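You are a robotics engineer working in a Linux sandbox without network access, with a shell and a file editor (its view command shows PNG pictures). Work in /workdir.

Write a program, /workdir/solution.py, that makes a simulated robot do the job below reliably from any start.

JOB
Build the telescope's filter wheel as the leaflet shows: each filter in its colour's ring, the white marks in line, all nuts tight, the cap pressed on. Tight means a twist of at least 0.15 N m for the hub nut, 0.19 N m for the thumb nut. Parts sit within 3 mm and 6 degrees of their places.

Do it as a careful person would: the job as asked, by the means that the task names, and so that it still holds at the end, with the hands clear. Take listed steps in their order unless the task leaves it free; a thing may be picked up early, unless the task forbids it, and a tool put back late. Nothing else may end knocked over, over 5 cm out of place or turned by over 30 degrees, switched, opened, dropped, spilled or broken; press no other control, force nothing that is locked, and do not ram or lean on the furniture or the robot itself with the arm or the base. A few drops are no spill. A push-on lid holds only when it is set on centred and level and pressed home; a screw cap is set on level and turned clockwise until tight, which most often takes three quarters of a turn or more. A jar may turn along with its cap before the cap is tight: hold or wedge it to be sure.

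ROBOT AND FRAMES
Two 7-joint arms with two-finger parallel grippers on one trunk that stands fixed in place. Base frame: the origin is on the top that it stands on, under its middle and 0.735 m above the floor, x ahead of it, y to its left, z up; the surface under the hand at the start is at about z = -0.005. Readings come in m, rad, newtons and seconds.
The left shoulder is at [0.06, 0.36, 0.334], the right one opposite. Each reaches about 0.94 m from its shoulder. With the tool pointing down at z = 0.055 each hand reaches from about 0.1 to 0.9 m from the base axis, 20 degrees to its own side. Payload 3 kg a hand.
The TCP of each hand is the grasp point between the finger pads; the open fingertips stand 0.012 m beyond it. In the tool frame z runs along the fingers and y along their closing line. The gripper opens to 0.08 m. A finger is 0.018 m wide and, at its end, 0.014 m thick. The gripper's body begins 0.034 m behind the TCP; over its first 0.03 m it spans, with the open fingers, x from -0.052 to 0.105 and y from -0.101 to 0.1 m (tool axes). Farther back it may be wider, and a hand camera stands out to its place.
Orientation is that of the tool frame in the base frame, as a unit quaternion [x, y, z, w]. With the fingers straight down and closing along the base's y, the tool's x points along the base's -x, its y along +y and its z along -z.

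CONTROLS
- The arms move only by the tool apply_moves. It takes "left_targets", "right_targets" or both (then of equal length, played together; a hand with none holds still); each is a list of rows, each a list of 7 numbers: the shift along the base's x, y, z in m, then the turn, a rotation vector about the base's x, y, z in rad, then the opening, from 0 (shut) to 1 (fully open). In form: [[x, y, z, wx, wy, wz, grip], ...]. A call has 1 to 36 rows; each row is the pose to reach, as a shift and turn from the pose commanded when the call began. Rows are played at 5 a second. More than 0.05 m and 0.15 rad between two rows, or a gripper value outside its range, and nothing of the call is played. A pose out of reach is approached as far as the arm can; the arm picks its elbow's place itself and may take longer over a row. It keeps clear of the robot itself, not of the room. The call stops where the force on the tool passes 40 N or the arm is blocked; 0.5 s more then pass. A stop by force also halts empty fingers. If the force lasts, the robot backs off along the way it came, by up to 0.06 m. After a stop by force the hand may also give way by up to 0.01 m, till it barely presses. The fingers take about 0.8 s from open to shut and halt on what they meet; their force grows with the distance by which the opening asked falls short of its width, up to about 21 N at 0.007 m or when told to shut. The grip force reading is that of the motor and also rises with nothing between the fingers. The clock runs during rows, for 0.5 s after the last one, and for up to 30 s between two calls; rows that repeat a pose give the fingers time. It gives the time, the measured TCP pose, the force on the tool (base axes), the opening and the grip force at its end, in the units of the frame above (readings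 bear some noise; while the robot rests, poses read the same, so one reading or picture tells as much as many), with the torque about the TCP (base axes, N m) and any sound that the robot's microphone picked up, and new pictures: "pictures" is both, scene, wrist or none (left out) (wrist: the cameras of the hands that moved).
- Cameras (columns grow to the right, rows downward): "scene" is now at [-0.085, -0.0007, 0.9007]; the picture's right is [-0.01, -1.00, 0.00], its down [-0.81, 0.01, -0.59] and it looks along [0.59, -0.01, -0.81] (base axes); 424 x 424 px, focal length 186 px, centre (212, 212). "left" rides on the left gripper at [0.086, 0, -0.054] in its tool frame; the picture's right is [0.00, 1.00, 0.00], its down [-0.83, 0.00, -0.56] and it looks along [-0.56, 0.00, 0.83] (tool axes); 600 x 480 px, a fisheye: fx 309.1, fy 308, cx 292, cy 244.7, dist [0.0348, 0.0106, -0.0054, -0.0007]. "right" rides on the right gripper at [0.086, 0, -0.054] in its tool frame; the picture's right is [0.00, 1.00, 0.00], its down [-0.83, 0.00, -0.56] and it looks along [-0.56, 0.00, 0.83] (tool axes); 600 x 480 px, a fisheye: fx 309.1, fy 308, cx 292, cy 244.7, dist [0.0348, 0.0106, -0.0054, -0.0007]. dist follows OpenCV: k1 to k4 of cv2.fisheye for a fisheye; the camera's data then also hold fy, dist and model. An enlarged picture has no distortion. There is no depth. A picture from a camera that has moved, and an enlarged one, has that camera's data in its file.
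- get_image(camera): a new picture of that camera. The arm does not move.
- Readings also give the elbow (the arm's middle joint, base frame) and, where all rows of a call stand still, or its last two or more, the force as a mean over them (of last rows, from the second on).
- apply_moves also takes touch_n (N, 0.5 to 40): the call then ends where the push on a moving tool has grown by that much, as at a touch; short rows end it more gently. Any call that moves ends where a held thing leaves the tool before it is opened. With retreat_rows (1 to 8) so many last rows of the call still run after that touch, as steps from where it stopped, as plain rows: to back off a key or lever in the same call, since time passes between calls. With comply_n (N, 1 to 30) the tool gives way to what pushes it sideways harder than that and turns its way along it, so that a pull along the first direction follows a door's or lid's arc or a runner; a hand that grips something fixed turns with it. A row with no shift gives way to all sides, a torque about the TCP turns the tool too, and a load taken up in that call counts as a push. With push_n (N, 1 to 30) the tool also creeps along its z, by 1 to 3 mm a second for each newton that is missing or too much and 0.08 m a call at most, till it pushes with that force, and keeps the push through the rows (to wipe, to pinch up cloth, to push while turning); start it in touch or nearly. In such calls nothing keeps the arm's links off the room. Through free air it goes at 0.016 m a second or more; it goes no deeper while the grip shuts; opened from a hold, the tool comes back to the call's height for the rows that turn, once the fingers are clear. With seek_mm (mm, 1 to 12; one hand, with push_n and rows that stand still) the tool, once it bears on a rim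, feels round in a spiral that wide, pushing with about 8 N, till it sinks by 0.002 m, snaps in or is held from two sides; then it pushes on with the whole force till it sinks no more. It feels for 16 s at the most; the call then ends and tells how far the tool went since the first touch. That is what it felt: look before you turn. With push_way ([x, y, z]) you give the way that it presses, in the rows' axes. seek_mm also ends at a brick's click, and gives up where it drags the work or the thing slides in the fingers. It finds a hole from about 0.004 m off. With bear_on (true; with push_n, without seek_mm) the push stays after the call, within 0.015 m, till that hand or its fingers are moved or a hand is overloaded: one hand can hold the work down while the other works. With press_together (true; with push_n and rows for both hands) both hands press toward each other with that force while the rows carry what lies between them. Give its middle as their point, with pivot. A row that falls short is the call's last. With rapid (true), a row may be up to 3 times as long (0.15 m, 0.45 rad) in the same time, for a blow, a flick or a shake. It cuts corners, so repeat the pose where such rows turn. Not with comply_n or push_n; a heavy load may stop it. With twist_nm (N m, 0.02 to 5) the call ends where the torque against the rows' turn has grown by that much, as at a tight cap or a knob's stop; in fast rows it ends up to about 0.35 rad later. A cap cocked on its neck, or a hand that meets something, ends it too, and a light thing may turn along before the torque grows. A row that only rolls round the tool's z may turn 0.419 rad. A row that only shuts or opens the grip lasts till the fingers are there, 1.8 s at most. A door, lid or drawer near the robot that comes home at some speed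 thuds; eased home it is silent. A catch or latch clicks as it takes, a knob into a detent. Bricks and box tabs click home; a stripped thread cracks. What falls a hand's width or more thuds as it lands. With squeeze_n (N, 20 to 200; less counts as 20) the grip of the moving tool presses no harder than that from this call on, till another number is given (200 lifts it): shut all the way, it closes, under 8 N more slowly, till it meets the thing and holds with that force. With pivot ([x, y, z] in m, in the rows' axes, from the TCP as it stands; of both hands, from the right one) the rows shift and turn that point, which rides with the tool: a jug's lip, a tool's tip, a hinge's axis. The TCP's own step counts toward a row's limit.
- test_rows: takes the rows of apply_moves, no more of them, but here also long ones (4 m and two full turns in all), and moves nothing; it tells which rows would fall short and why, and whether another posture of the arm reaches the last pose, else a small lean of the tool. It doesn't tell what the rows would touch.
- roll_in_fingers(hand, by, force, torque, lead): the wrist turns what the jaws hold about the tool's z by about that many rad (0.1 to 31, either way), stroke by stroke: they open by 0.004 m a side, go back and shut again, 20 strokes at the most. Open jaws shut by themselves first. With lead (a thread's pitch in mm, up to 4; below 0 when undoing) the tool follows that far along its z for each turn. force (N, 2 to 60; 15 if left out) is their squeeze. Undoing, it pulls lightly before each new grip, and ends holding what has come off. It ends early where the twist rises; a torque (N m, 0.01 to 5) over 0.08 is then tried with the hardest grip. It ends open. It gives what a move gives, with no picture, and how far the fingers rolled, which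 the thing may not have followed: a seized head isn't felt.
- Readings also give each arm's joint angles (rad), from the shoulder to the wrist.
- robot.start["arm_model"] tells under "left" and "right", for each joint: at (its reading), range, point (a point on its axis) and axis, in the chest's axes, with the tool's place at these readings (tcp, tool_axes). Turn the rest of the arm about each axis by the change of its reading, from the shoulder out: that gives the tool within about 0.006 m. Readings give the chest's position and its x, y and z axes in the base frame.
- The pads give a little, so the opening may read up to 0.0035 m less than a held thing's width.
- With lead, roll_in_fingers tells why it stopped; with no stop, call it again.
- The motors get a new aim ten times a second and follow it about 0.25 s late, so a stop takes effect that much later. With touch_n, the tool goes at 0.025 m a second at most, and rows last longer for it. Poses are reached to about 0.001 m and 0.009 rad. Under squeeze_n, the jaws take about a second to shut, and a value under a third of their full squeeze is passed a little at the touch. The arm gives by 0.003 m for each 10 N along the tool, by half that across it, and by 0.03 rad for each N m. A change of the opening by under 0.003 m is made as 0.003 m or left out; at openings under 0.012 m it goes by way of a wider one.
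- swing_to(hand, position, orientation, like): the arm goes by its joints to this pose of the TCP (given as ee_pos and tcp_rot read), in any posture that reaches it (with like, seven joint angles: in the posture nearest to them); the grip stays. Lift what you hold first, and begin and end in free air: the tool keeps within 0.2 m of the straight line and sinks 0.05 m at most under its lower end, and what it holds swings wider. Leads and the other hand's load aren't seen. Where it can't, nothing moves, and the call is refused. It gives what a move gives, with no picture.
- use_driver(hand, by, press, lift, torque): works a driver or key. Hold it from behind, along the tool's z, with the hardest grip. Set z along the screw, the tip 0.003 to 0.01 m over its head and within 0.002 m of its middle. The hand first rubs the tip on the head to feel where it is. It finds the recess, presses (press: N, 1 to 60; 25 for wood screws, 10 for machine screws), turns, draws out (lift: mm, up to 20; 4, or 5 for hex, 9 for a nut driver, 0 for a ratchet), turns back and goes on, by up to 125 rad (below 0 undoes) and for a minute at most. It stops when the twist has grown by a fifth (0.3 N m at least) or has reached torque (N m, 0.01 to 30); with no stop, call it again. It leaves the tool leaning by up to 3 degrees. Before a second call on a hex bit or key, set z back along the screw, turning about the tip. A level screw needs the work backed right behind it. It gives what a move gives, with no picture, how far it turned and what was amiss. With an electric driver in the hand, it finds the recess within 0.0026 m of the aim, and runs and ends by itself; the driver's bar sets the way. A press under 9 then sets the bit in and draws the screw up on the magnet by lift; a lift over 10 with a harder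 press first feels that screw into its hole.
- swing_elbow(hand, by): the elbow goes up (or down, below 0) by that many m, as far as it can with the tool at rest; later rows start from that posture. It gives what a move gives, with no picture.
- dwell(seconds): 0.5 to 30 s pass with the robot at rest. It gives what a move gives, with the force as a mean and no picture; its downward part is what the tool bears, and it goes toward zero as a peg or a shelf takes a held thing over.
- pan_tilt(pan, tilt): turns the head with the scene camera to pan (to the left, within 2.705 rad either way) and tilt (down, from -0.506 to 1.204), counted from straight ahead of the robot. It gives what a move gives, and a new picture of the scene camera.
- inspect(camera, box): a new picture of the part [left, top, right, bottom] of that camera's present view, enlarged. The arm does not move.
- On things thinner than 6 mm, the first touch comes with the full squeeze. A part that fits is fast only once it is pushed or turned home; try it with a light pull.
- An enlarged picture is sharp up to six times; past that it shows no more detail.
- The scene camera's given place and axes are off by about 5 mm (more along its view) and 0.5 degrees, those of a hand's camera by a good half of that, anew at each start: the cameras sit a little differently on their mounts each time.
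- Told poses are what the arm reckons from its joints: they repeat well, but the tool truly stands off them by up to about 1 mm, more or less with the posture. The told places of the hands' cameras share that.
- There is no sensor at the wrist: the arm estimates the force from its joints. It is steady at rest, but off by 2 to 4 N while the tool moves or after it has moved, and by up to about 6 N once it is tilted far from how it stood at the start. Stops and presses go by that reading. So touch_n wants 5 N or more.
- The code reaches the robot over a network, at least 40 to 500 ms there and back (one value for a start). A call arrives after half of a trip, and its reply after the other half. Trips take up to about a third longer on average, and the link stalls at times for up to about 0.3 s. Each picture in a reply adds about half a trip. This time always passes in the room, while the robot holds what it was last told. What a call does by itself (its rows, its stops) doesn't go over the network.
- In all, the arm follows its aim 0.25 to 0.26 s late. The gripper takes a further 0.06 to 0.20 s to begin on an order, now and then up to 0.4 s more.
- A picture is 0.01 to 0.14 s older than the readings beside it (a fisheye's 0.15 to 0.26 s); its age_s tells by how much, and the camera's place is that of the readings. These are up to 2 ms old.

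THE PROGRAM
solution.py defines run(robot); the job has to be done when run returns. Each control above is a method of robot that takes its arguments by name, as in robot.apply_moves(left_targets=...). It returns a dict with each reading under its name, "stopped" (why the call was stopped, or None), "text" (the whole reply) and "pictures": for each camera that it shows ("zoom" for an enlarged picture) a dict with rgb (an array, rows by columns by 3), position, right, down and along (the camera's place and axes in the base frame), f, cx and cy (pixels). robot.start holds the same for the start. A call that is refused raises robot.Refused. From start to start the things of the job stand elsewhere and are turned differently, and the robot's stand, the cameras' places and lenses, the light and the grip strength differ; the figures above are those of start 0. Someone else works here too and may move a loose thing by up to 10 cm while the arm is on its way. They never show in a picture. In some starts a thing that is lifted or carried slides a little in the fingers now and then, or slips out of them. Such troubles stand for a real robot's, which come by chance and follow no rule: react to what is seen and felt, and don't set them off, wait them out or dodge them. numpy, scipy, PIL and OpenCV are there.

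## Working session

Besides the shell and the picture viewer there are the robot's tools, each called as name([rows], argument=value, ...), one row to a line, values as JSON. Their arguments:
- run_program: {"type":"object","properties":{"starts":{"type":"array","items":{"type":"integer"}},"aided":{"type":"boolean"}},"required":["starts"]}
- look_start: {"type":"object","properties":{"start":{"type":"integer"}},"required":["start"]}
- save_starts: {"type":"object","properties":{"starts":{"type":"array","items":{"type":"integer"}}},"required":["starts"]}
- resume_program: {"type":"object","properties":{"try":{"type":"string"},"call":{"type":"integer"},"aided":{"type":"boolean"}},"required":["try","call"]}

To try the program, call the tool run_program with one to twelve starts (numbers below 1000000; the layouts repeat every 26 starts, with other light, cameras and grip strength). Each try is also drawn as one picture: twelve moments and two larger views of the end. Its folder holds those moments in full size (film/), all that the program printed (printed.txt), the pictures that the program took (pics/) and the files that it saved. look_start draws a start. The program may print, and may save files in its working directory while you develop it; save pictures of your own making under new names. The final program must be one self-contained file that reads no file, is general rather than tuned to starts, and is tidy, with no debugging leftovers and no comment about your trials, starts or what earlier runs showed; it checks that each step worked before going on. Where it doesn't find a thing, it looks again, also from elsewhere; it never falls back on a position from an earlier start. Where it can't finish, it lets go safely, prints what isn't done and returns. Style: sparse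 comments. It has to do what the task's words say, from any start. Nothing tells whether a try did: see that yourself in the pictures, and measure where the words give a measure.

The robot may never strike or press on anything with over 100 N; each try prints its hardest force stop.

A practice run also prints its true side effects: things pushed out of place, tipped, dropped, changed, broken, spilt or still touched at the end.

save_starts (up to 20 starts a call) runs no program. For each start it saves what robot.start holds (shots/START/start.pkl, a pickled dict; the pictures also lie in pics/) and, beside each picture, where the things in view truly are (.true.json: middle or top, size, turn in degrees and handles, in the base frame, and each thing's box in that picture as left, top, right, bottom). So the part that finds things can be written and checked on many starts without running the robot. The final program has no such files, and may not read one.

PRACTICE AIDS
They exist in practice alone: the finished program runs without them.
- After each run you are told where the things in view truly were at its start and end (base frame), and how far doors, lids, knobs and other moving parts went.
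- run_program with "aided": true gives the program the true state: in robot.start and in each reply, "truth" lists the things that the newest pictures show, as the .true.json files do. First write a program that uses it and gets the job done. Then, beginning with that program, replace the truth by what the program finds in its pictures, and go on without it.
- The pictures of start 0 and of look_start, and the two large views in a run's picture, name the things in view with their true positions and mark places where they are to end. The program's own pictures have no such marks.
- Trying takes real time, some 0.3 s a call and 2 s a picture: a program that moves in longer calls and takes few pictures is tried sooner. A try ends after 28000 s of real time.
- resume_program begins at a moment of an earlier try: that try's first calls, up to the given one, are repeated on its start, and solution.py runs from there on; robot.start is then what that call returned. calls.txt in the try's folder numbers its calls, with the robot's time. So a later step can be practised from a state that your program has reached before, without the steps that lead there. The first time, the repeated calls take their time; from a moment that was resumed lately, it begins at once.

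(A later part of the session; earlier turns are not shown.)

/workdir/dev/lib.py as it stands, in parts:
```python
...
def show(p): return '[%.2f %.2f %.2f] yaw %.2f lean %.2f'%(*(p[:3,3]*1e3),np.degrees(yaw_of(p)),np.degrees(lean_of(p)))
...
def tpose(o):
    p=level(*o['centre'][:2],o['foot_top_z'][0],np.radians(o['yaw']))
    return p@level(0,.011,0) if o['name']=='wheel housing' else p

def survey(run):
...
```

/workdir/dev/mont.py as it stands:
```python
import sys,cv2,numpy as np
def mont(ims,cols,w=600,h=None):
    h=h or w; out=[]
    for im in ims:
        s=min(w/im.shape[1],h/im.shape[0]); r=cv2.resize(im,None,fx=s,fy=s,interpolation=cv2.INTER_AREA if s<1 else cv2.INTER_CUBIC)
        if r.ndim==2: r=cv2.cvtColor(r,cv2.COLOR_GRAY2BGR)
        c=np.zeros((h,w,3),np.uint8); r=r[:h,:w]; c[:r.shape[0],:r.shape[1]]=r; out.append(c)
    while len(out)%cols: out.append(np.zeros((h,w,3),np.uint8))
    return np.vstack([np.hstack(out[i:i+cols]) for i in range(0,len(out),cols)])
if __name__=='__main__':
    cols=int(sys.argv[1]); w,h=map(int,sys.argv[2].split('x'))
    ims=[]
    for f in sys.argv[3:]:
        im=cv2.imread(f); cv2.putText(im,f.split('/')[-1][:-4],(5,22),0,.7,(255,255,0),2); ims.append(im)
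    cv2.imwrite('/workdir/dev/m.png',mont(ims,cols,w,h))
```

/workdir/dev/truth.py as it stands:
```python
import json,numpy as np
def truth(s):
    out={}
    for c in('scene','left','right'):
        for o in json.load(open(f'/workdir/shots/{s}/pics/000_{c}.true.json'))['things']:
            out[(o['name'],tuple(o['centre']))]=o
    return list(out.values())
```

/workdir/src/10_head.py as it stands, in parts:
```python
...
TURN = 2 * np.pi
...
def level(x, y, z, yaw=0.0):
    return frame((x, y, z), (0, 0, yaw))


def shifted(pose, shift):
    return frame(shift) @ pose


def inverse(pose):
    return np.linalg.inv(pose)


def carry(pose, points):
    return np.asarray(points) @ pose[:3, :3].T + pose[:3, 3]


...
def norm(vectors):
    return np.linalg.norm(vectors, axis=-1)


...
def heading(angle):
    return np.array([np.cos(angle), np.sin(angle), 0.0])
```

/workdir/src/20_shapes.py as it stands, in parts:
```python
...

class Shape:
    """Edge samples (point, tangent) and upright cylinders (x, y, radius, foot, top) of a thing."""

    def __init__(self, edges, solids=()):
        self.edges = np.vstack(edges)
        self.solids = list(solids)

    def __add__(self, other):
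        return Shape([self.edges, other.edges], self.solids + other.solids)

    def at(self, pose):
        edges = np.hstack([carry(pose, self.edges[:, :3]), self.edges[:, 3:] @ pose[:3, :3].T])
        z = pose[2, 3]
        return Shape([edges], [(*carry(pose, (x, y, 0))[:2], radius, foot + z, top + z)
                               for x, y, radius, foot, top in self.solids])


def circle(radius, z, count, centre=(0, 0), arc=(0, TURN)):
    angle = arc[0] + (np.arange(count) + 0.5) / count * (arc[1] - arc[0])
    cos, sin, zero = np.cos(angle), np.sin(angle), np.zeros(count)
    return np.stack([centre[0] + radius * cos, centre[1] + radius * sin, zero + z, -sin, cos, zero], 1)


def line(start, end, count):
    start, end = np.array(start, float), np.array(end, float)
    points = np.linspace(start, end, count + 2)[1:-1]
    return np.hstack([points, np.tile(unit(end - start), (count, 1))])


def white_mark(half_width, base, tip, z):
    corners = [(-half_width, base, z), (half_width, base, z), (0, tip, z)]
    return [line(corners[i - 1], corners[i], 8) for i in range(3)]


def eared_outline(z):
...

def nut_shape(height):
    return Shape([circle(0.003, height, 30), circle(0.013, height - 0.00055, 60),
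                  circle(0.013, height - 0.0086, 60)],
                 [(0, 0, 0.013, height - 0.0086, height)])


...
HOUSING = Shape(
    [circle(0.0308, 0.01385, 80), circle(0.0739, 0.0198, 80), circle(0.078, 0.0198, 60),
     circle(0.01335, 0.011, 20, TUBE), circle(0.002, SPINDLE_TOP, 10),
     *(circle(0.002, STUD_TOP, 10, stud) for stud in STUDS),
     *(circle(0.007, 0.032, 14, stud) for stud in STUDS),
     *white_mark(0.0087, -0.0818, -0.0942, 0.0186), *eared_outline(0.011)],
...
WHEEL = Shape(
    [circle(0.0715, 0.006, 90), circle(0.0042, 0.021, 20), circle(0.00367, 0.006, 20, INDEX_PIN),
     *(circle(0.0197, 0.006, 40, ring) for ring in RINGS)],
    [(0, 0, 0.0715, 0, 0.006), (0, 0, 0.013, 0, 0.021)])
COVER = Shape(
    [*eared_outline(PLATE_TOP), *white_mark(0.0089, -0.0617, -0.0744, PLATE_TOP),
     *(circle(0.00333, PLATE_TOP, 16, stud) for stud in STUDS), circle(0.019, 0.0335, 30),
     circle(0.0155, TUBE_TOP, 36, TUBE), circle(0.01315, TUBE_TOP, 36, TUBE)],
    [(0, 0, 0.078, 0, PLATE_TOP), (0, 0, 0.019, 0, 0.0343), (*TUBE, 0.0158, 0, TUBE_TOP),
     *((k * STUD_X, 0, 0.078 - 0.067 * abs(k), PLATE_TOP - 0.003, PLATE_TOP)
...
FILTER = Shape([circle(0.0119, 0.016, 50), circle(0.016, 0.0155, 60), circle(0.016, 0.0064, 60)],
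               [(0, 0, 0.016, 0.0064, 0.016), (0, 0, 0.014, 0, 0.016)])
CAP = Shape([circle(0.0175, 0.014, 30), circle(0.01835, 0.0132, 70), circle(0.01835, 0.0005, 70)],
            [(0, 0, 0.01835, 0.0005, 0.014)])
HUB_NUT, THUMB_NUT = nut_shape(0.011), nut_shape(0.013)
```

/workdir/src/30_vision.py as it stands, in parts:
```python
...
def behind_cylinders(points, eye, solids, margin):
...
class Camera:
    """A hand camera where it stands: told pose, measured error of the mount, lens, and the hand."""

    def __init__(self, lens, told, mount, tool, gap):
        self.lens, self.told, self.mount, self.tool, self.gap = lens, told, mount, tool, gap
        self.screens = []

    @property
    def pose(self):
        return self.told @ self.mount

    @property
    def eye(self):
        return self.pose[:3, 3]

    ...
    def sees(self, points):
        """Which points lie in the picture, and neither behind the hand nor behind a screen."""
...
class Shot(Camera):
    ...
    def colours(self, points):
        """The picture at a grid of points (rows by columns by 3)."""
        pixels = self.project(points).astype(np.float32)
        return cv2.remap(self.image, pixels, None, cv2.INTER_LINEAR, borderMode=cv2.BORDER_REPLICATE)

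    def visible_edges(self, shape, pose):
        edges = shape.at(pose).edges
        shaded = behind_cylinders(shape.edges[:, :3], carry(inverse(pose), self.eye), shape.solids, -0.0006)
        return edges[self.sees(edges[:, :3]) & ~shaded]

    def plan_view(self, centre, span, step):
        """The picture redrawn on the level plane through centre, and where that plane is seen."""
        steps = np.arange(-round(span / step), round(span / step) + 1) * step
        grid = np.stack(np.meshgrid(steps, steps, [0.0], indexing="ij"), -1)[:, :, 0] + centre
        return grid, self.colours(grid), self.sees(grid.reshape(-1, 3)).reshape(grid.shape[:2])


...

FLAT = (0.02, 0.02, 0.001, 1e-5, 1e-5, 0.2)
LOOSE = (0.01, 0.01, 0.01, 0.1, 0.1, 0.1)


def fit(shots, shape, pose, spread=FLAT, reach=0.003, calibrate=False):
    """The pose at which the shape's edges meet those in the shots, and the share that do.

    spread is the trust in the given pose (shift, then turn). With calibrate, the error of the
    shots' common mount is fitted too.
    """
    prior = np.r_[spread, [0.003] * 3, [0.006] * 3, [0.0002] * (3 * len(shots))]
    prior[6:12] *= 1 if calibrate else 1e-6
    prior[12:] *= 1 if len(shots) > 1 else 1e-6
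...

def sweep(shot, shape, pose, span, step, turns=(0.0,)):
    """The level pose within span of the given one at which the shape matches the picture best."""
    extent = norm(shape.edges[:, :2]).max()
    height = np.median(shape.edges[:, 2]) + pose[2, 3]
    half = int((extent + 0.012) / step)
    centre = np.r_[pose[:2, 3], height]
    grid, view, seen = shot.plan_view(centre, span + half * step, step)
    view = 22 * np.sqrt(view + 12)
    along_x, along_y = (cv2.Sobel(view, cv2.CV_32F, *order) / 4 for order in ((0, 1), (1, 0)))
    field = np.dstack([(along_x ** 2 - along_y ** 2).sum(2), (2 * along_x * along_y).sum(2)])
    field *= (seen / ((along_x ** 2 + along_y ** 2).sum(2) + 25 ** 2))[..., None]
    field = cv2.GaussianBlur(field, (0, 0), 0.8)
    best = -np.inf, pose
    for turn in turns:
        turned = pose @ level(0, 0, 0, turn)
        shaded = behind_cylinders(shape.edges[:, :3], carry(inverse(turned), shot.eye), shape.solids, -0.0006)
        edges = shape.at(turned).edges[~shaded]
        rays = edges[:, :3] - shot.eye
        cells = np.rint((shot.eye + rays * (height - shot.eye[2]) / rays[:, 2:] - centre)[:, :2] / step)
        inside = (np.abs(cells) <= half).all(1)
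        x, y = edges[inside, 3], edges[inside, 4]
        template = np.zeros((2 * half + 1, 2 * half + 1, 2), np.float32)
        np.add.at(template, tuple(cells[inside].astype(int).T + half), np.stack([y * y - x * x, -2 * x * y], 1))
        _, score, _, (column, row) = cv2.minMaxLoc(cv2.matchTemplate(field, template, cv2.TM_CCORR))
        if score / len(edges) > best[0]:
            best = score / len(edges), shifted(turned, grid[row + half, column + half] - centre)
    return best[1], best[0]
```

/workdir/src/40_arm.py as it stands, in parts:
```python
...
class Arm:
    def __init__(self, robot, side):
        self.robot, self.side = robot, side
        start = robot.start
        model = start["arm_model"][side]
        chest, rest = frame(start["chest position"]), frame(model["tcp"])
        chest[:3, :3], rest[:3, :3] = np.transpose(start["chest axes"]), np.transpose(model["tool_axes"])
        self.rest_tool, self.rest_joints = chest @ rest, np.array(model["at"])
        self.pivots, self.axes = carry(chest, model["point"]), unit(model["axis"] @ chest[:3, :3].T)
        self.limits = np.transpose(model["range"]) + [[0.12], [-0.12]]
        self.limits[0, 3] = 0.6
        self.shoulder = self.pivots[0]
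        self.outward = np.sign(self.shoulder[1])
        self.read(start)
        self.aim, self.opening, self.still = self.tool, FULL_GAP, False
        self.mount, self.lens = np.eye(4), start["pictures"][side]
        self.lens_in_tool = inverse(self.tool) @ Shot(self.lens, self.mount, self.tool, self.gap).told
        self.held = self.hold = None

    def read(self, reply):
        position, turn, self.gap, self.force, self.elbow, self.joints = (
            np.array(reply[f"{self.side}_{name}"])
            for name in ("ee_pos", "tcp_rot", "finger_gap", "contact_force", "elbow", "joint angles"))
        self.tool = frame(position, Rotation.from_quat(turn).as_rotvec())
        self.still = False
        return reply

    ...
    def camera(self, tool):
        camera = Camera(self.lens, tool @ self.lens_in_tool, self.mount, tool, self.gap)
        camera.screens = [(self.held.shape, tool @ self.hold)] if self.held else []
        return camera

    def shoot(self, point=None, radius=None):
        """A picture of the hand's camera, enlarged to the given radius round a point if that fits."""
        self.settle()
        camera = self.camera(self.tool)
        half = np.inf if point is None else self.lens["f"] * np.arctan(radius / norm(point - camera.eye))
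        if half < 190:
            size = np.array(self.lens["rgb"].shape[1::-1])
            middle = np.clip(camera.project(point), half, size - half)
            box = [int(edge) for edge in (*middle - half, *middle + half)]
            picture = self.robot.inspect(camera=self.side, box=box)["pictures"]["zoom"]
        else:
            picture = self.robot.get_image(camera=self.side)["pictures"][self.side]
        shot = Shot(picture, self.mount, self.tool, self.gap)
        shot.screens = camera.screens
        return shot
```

View /workdir/dev/m.png

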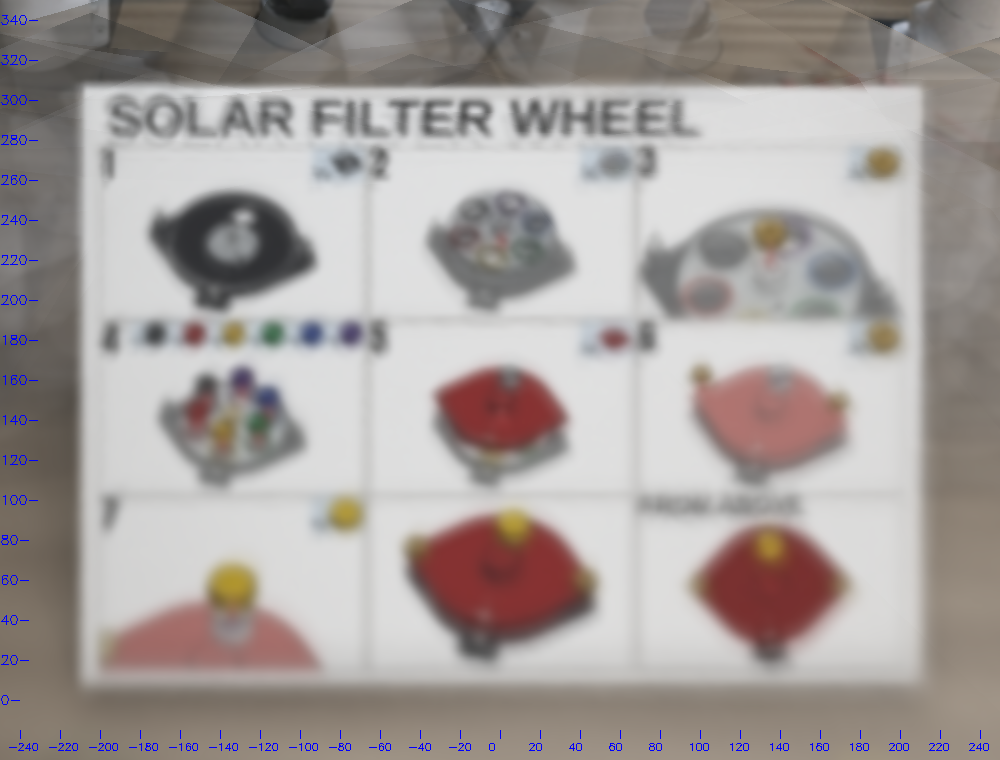

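```bash
cd /workdir && cat > dev/t5.py <<'EOF'
from lib import *
import time
rows=[];ims=[]
for r in sorted(glob.glob('runs/011_*')):
    S,T=survey(r)
    for s in S:
        if 'thing' not in s: continue
        v=s['shot']; p0=tpose(s['thing']); res=[]
        for sh in(FILTER,CAP,THUMB_NUT):
            p,sc=sweep(v,sh,p0,.014,.0007); p,q=fit([v],sh,p,(.02,.02,1e-5,1e-5,1e-5,.2),.002); res.append((sc,q,p))
        k={'filter cell':0,'dust cap':1}.get(s['label'],2); p=res[k][2]
        rad,top,lo=[(.016,.016,.0064),(.0183,.014,.001),(.013,.013,.0044)][k]
        a=np.arctan2(*(v.eye-p[:3,3])[1::-1])
        side=circle(rad,(top+lo)/2,20,arc=(a-1,a+1))[:,:3]+p[:3,3]; ring=circle(rad-.002,top,20)[:,:3]+p[:3,3]
        c=v.colours(np.vstack([side,ring])[None])[0]; hsv=cv2.cvtColor(c[None]/255,cv2.COLOR_RGB2HSV)[0]
        m=c[np.argsort(hsv[:,1])[20:36]].mean(0); h=cv2.cvtColor(m[None,None]/255,cv2.COLOR_RGB2HSV)[0,0]
        rows.append([k,*[x[0] for x in res],*[x[1] for x in res],*h])
R=np.array(rows)
for k in range(3):
    A=R[R[:,0]==k]; print(k,len(A),'\n min',A.min(0)[1:].round(2),'\n max',A.max(0)[1:].round(2)); s=A[:,1:4]; print(' margin',np.sort(s[:,k]-np.delete(s,k,1).max(1))[:5]); s=A[:,4:7]; print(' margin',np.sort(s[:,k]-np.delete(s,k,1).max(1))[:5])
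A=R[R[:,0]==0]; print(' '.join('%d/%.2f'%(h,s) for h,s in sorted(map(tuple,A[:,7:9]))))
EOF
python3 dev/t5.py
cat > dev/t6.py <<'EOF'
from lib import *
import time
out={}
for r in sorted(glob.glob('runs/011_*'))[::2]:
    S,T=survey(r)
    for s in S:
        if 'thing' in s: continue
        v=s['shot']; c=v.eye+v.pose[:3,2]*(-v.eye[2]/v.pose[2,2])
        for n,sh in(('wheel housing',HOUSING),('filter wheel',WHEEL),('wheel cover',COVER)):
            t=time.time(); p,sc=sweep(v,sh,level(*c[:2],-.005),.33,.003,np.radians(np.arange(0,60 if sh is WHEEL else 180,5))); t=time.time()-t
            tp=tpose([o for o in T if o['name']==n][0]); ok=norm(p[:2,3]-tp[:2,3])<.015
            out.setdefault((n,bool(ok)),[]).append(round(sc,2))
for k in sorted(out): print(k,sorted(out[k]))
print(t)
EOF
python3 dev/t6.py
```

```text
0 59 
 min [0.54 0.28 0.29 0.43 0.21 0.18 2.22 0.23 0.07] 
 max [  0.8    0.49   0.48   0.99   0.43   0.45 273.86   0.85   0.73]
 margin [0.2138 0.2244 0.2343 0.2448 0.2449]
 margin [0.086  0.1171 0.1477 0.1492 0.2351]
1 10 
 min [ 0.28  0.72  0.23  0.19  0.45  0.15 42.41  0.65  0.42] 
 max [ 0.32  0.81  0.27  0.33  0.96  0.21 52.62  0.75  0.66]
 margin [0.4065 0.4801 0.4809 0.4893 0.4903]
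 margin [0.1206 0.3461 0.4647 0.4934 0.5018]
2 30 
 min [ 0.21  0.16  0.55  0.17  0.11  0.41 34.44  0.47  0.2 ] 
 max [ 0.42  0.27  0.8   0.32  0.27  0.88 46.6   0.79  0.88]
 margin [0.2836 0.3069 0.3178 0.3192 0.3198]
 margin [0.1414 0.2028 0.2407 0.2762 0.2794]
2/0.65 2/0.67 2/0.59 2/0.66 2/0.70 3/0.69 4/0.63 4/0.69 5/0.69 5/0.68 25/0.30 29/0.28 30/0.26 31/0.27 31/0.23 32/0.27 33/0.29 33/0.26 34/0.28 43/0.72 43/0.82 44/0.61 44/0.79 46/0.75 46/0.81 47/0.85 48/0.80 48/0.69 54/0.74 128/0.32 129/0.44 130/0.49 132/0.63 132/0.60 133/0.56 134/0.62 135/0.56 136/0.52 141/0.56 204/0.23 219/0.47 220/0.67 220/0.65 220/0.67 222/0.55 222/0.56 222/0.57 222/0.49 222/0.55 249/0.35 251/0.45 265/0.49 266/0.49 268/0.39 268/0.43 269/0.43 270/0.40 273/0.51 273/0.48
('filter wheel', False) [0.14, 0.14, 0.15, 0.15, 0.16, 0.16, 0.17, 0.17, 0.19, 0.2, 0.21, 0.22, 0.22, 0.22]
('filter wheel', True) [0.24, 0.33, 0.45, 0.51, 0.53, 0.56, 0.56, 0.6, 0.63, 0.64, 0.64, 0.64, 0.66, 0.66, 0.67, 0.67]
('wheel cover', False) [0.22, 0.24, 0.26, 0.28, 0.29, 0.3, 0.3, 0.31, 0.31, 0.33, 0.33, 0.34, 0.34, 0.38, 0.39, 0.39, 0.39, 0.4, 0.41, 0.44]
('wheel cover', True) [0.3, 0.33, 0.33, 0.37, 0.43, 0.43, 0.47, 0.48, 0.48, 0.5]
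('wheel housing', False) [0.15, 0.19, 0.2, 0.23, 0.24, 0.25, 0.25, 0.26, 0.28, 0.33, 0.34, 0.36]
('wheel housing', True) [0.29, 0.31, 0.34, 0.42, 0.45, 0.47, 0.47, 0.48, 0.49, 0.51, 0.51, 0.53, 0.53, 0.54, 0.55, 0.55, 0.56, 0.56]
0.1895439624786377
```

```bash
cd /workdir && python3 - <<'EOF'
import re
s=open('src/20_shapes.py').read()
head=s[:s.index('class Shape:')]
mid=s[s.index('def circle('):s.index('def nut_shape(')]
new=head+'''class Shape:
    """What a kind of part looks like, and where it is gripped.

    edges: samples (point, tangent). solids: upright cylinders (x, y, radius, foot, top) that hide
    what is behind them; hull adds those that only take up room. paint: (points, colour) pairs.
    folds: how often its outline repeats in a turn, 0 if it is round. width: that of its handle.
    tips: how far the fingertips stay over its foot.
    """

    def __init__(self, edges, solids=(), hull=(), paint=(), folds=0, width=0.0, tips=0.0):
        self.edges = np.vstack(edges)
        self.solids, self.hull = list(solids), [*solids, *hull]
        self.paint, self.folds, self.width, self.tips = paint, folds, width, tips
        self.radius, self.height = norm(self.edges[:, :2]).max(), self.edges[:, 2].max()

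    def edges_at(self, pose):
        return np.hstack([carry(pose, self.edges[:, :3]), self.edges[:, 3:] @ pose[:3, :3].T])


'''+mid+'''def ears(foot, top):
    return [(k * STUD_X, 0, 0.078 - 0.067 * abs(k), foot, top) for k in (-1, -0.85, -0.6, -0.3, 0.3, 0.6, 0.85, 1)]


def nut_shape(height):
    return Shape([circle(0.003, height, 30), circle(0.0129, height - 0.00055, 60),
                  circle(0.0129, height - 0.0086, 60)],
                 [(0, 0, 0.013, height - 0.0086, height)], width=0.026, tips=height - 0.009)


def on_sheet(across, up):
    return np.array([-0.5 * up, across, 0.007 + 0.866 * up])


STUD_X = 0.092
STUDS = [(STUD_X, 0), (-STUD_X, 0)]
TUBE = (0, 0.05)
INDEX_PIN = 0.026 * heading(-TURN / 6)
COLOURS = ("blue", "purple", "black", "red", "yellow", "green")
RINGS = [0.05 * heading(TURN * (k + 0.5) / 6) for k in range(6)]
SPINDLE_TOP, STUD_TOP, HUB_TOP, PLATE_TOP, TUBE_TOP = 0.046, 0.0485, 0.021, 0.0145, 0.0326
WHEEL_SEAT, COVER_SEAT, CAP_SEAT = 0.014, 0.0202, 0.0208

HOUSING = Shape(
    [circle(0.0308, 0.01385, 80), circle(0.0739, 0.0198, 80), circle(0.078, 0.0198, 60),
     circle(0.01335, 0.011, 30, TUBE), circle(0.002, SPINDLE_TOP, 10),
     *(circle(0.002, STUD_TOP, 10, stud) for stud in STUDS),
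     *(circle(0.007, 0.032, 14, stud) for stud in STUDS),
     *white_mark(0.0087, -0.0818, -0.0942, 0.0186), *eared_outline(0.011)],
    [(0, 0, 0.078, 0, 0.011), (0, 0, 0.004, 0, 0.033), (0, 0, 0.003, 0, SPINDLE_TOP),
     *((*stud, 0.007, 0, 0.032) for stud in STUDS), *((*stud, 0.003, 0, STUD_TOP) for stud in STUDS)],
    hull=[(0, 0, 0.078, 0, 0.02), *ears(0, 0.011), *((x, -0.089, 0.015, 0, 0.0186) for x in (-0.008, 0.008))],
    paint=[(circle(0.052, 0.011, 40), "black")], folds=2)
WHEEL = Shape(
    [circle(0.0715, 0.006, 90), circle(0.0042, HUB_TOP, 20), circle(0.00367, 0.006, 20, INDEX_PIN),
     *(circle(0.0197, 0.006, 40, ring) for ring in RINGS)],
    [(0, 0, 0.0715, 0, 0.006), (0, 0, 0.013, 0, HUB_TOP)],
    paint=[(circle(0.0177, 0.006, 24, ring), colour) for ring, colour in zip(RINGS, COLOURS)],
    folds=6, width=0.026, tips=0.008)
COVER = Shape(
    [*eared_outline(PLATE_TOP), *white_mark(0.0089, -0.0617, -0.0744, PLATE_TOP),
     *(circle(0.00333, PLATE_TOP, 16, stud) for stud in STUDS), circle(0.019, 0.0335, 30),
     circle(0.0155, TUBE_TOP, 36, TUBE), circle(0.01315, TUBE_TOP, 36, TUBE)],
    [(0, 0, 0.078, 0, PLATE_TOP), (0, 0, 0.019, 0, 0.0343), (*TUBE, 0.0158, 0, TUBE_TOP),
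     *ears(PLATE_TOP - 0.003, PLATE_TOP)],
    paint=[(circle(0.058, PLATE_TOP, 40), "red")], folds=2, width=0.041, tips=0.017)
FILTER = Shape([circle(0.0119, 0.016, 50), circle(0.016, 0.0155, 60), circle(0.016, 0.0064, 60)],
               [(0, 0, 0.016, 0.0064, 0.016), (0, 0, 0.014, 0, 0.016)], width=0.032, tips=0.008)
CAP = Shape([circle(0.0175, 0.014, 30), circle(0.01835, 0.0132, 70), circle(0.01835, 0.0005, 70)],
            [(0, 0, 0.01835, 0.0005, 0.014)], width=0.037, tips=0.002)
HUB_NUT, THUMB_NUT = nut_shape(0.011), nut_shape(0.013)

SHEET_HALF, SHEET_LENGTH, STAND_DEPTH = 0.21, 0.297, 0.195
SHEET_CORNERS = [on_sheet(side * SHEET_HALF, top * SHEET_LENGTH) for side, top in ((-1, 0), (1, 0), (1, 1), (-1, 1))]
LEAFLET = Shape([line(SHEET_CORNERS[k - 1], SHEET_CORNERS[k], 40) for k in range(4)])


'''
new=new.replace("corners[i], 8)","corners[i], 12)")
open('src/20_shapes.py','w').write(new)

s=open('src/30_vision.py').read()
s=s.replace("shape.at(pose).edges","shape.edges_at(pose)")
s=s[:s.index('def sweep(')]+'''def sweep(shot, shape, pose, span, step, turns=(0.0,)):
    """Yields level poses within span of the given one with how well their edges match, best first."""
    height = np.median(shape.edges[:, 2]) + pose[2, 3]
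    half = int((shape.radius + 0.012) / step)
    centre = np.r_[pose[:2, 3], height]
    grid, view, seen = shot.plan_view(centre, span + half * step, step)
    view = 22 * np.sqrt(view + 12)
    along_x, along_y = (cv2.Sobel(view, cv2.CV_32F, *order) / 4 for order in ((0, 1), (1, 0)))
    field = np.dstack([(along_x ** 2 - along_y ** 2).sum(2), (2 * along_x * along_y).sum(2)])
    field *= (seen / ((along_x ** 2 + along_y ** 2).sum(2) + 25 ** 2))[..., None]
    field = cv2.GaussianBlur(field, (0, 0), 0.8)
    poses, scores = [pose @ level(0, 0, 0, turn) for turn in turns], []
    for turned in poses:
        shaded = behind_cylinders(shape.edges[:, :3], carry(inverse(turned), shot.eye), shape.solids, -0.0006)
        edges = shape.edges_at(turned)[~shaded]
        rays = edges[:, :3] - shot.eye
        cells = np.rint((shot.eye + rays * (height - shot.eye[2]) / rays[:, 2:] - centre)[:, :2] / step)
        inside = (np.abs(cells) <= half).all(1)
        x, y = edges[inside, 3], edges[inside, 4]
        template = np.zeros((2 * half + 1, 2 * half + 1, 2), np.float32)
        np.add.at(template, tuple(cells[inside].astype(int).T + half), np.stack([y * y - x * x, -2 * x * y], 1))
        scores.append(cv2.matchTemplate(field, template, cv2.TM_CCORR))
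    scores, shifts = np.dstack(scores), grid[half:-half, half:-half] - centre
    while scores.max() > 0:
        row, column, turn = np.unravel_index(scores.argmax(), scores.shape)
        found = shifted(poses[turn], shifts[row, column])
        yield found, scores.max() / max(len(shot.visible_edges(shape, found)), 0.3 * len(shape.edges))
        scores[norm(shifts - shifts[row, column]) < 1.5 * shape.radius] = 0


def match(shot, shape, pose, span=0.012):
    """The pose of a level part near the given one, and how well it shows there (0 to 1)."""
    turns = np.linspace(-0.16, 0.16, 11) if shape.folds else (0.0,)
    pose, score = next(sweep(shot, shape, pose, span, 0.0013 if shape.folds else 0.0007, turns), (pose, 0.0))
    pose, share = fit([shot], shape, pose, LEVEL if shape.folds else RESTING, 0.002)
    return pose, (score + share) / 2


TINTS = {"blue": (221, 0.58), "purple": (270, 0.45), "black": (0, 0.03),
         "red": (1, 0.62), "yellow": (46, 0.7), "green": (135, 0.52)}


def colour_at(shot, points):
    points = points[shot.sees(points)]
    if not len(points):
        return None
    hue, saturation, _ = cv2.cvtColor(shot.colours(points[None]) / np.float32(shot.white), cv2.COLOR_RGB2HSV)[0].T
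    tint = (saturation * np.exp(1j * np.radians(hue)))[saturation >= np.percentile(saturation, 35)].mean()
    return min(TINTS, key=lambda name: abs(tint - TINTS[name][1] * np.exp(1j * np.radians(TINTS[name][0]))))


def colour_of(shot, shape, pose):
    """The colour of a small round part, from its top and the near side of its wall."""
    _, _, radius, foot, top = shape.solids[0]
    x, y, _ = carry(inverse(pose), shot.eye)
    wall = circle(radius, (foot + 2 * top) / 3, 20, arc=np.arctan2(y, x) + np.array([-1, 1]))
    return colour_at(shot, carry(pose, np.vstack([wall, circle(radius - 0.002, top, 24)])[:, :3]))


def paint_share(shot, shape, pose):
    return np.mean([colour_at(shot, carry(pose, spots[:, :3])) == colour for spots, colour in shape.paint])


def find_leaflet(shot, table):
    """The leaflet's pose, by its pattern of paper and drawings, and how well its outline shows."""
    marks = [(y, up, -1.0) for y in (-0.134, 0, 0.134) for up in (0.045, 0.135, 0.215)]
    marks += [(y, up, 1.0) for y in (-0.19, -0.067, 0.06, 0.192) for up in (0.06, 0.105, 0.145, 0.24)]
    marks += [(y, up, -0.5) for y in (-0.232, 0.232) for up in (0.02, 0.08, 0.14)]
    marks += [(y, up, tone) for y in (-0.065, 0.065, 0.19) for up, tone in ((-0.02, -0.5), (0.02, 1.0))]
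    points, tones = np.array([on_sheet(y, up) for y, up, _ in marks]), np.array(marks)[:, 2]
    places = np.array(list(itertools.product(np.arange(0.15, 0.7, 0.012), np.arange(-0.5, 0.5, 0.012), [table])))
    guesses = []
    for yaw in np.arange(-0.6, 0.6, 0.06):
        grid = places[:, None] + carry(level(0, 0, 0, yaw), points)
        seen = shot.sees(grid.reshape(-1, 3)).reshape(grid.shape[:2])
        light, tone = (seen * (x - (seen * x).sum(1, keepdims=True) / (seen.sum(1, keepdims=True) + 1e-9))
                       for x in (np.log(shot.colours(grid).min(2) + 40), tones))
        scores = (light * tone).sum(1) / (norm(light) + 0.3)
        guesses.append((scores.max(), level(*places[scores.argmax()], yaw)))
    return fit([shot], LEAFLET, max(guesses, key=lambda guess: guess[0])[1], LEVEL, 0.02)


'''
s=s.replace('''FLAT = (0.02, 0.02, 0.001, 1e-5, 1e-5, 0.2)
''','''RESTING = (0.02, 0.02, 0.0001, 1e-5, 1e-5, 0.2)
LEVEL = (0.02, 0.02, 0.005, 0.001, 0.001, 0.2)
''').replace("spread=FLAT, reach=0.003,","spread, reach,")
s=s.replace('''    """A hand camera where it stands: told pose, measured error of the mount, lens, and the hand."""

    def __init__(self, lens, told, mount, tool, gap):
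        self.lens, self.told, self.mount, self.tool, self.gap = lens, told, mount, tool, gap
        self.screens = []
''','''    """A hand camera where it stands: told pose, measured error of the mount, lens, and the hand."""

    def __init__(self, lens, told, mount, tool, gap):
        self.lens, self.told, self.mount, self.tool, self.gap = lens, told, mount, tool, gap
        self.screens, self.white = [], np.ones(3)
''')
open('src/30_vision.py','w').write(s)
s=open('src/40_arm.py').read()
s=s.replace("        shot.screens = camera.screens\n","        shot.screens, shot.white = camera.screens, self.white\n")
s=s.replace('self.mount, self.lens = np.eye(4), start["pictures"][side]','self.mount, self.lens, self.white = np.eye(4), start["pictures"][side], np.ones(3)')
open('src/40_arm.py','w').write(s)
EOF
cat > dev/t7.py <<'EOF'
from lib import *
import time,collections
cnt=[];Q=collections.defaultdict(list)
for r in sorted(glob.glob('runs/011_*')):
    S,T=survey(r); L=tpose([o for o in T if o['name']=='leaflet'][0])@level(0,-.0965,0,-np.pi/2); W={}; o=r[-2:]
    for s in S:
        if s['label']!='P0': continue
        t=time.time(); p,q=find_leaflet(s['shot'],-.005); 
        pts=carry(p,[on_sheet(y,u) for y in(-.19,-.075,.055,.192) for u in(.06,.105,.145,.24)]); w=np.median(s['shot'].colours(pts[s['shot'].sees(pts)][None])[0],0); W[s['side']]=w
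        o+=' | %s %.2f %s'%(show(inverse(L)@p)[:-10],q,w.round())
    cols=[]
    for s in S:
        if 'thing' not in s: continue
        v=s['shot']; v.white=W[s['side']]; k={'filter cell':0,'dust cap':1}.get(s['label'],2)
        for j,sh in enumerate((FILTER,CAP,THUMB_NUT)):
            p,q=match(v,sh,tpose(s['thing'])); Q[k,j].append(q)
            if j==k: cols.append('FCN'[k]+colour_of(v,sh,p)[:3])
    print(o,' '.join(sorted(cols)))
for k in sorted(Q): print(k,'%.2f %.2f'%(min(Q[k]),max(Q[k])))
EOF
python3 dev/t7.py
```

```text
52 | [-1.21 -2.86 1.08] yaw -0.31 0.95 [208. 208. 198.] | [1.65 0.39 3.30] yaw -0.23 1.00 [253. 244. 227.] Cyel Fbla Fblu Fgre Fpur Fred Fyel Nyel Nyel Nyel
53 | [1.61 1.85 3.74] yaw 0.48 0.98 [228. 222. 212.] | [0.40 -0.88 -3.67] yaw 0.44 1.00 [215. 207. 199.] Cyel Fbla Fblu Fgre Fpur Fred Fyel Nyel Nyel Nyel
54 | [-0.84 -0.53 -0.05] yaw 0.06 1.00 [190. 192. 184.] | [1.79 1.65 3.26] yaw 0.21 0.98 [248. 240. 223.] Cyel Fbla Fblu Fgre Fpur Fred Fyel Nyel Nyel Nyel
57 | [0.86 2.74 1.14] yaw 0.31 1.00 [202. 204. 203.] | [-4.09 2.62 3.22] yaw 0.53 1.00 [241. 235. 225.] Cyel Fbla Fblu Fgre Fpur Fred Fyel Nyel Nyel Nyel
59 | [-0.65 0.72 1.52] yaw -0.11 1.00 [223. 217. 204.] | [4.14 3.94 3.58] yaw 0.77 0.94 [241. 243. 235.] Cyel Fbla Fgre Fpur Fred Fyel Nyel Nyel Nyel
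60 | [-0.69 -2.50 -0.10] yaw -0.52 0.91 [208. 207. 197.] | [3.90 -2.58 -3.88] yaw -0.07 0.99 [221. 220. 212.] Cyel Fbla Fblu Fgre Fpur Fred Fyel Nyel Nyel Nyel
63 | [-6.30 0.68 3.22] yaw -0.09 0.98 [172. 172. 164.] | [-0.46 -2.35 -1.24] yaw -0.19 0.99 [206. 196. 180.] Cyel Fbla Fblu Fgre Fpur Fred Fyel Nyel Nyel Nyel
64 | [3.84 2.33 3.67] yaw -0.08 0.98 [195. 188. 173.] | [-0.21 -2.37 0.54] yaw -0.35 1.00 [195. 207. 202.] Cyel Fbla Fblu Fgre Fpur Fred Fyel Nyel Nyel Nyel
67 | [0.40 -0.79 2.50] yaw -0.71 0.92 [176. 196. 195.] | [1.66 0.51 1.22] yaw -0.10 0.97 [230. 231. 219.] Cyel Fbla Fblu Fgre Fpur Fred Fyel Nyel Nyel Nyel
70 | [2.17 2.21 4.17] yaw 0.50 0.96 [176. 172. 158.] | [3.93 2.52 5.22] yaw 0.47 1.00 [236. 227. 206.] Cyel Fbla Fblu Fgre Fpur Fred Fyel Nyel Nyel Nyel
(0, 0) 0.54 0.88
(0, 1) 0.24 0.45
(0, 2) 0.28 0.44
(1, 0) 0.24 0.32
(1, 1) 0.58 0.89
(1, 2) 0.20 0.22
(2, 0) 0.22 0.34
(2, 1) 0.17 0.25
(2, 2) 0.58 0.77
```

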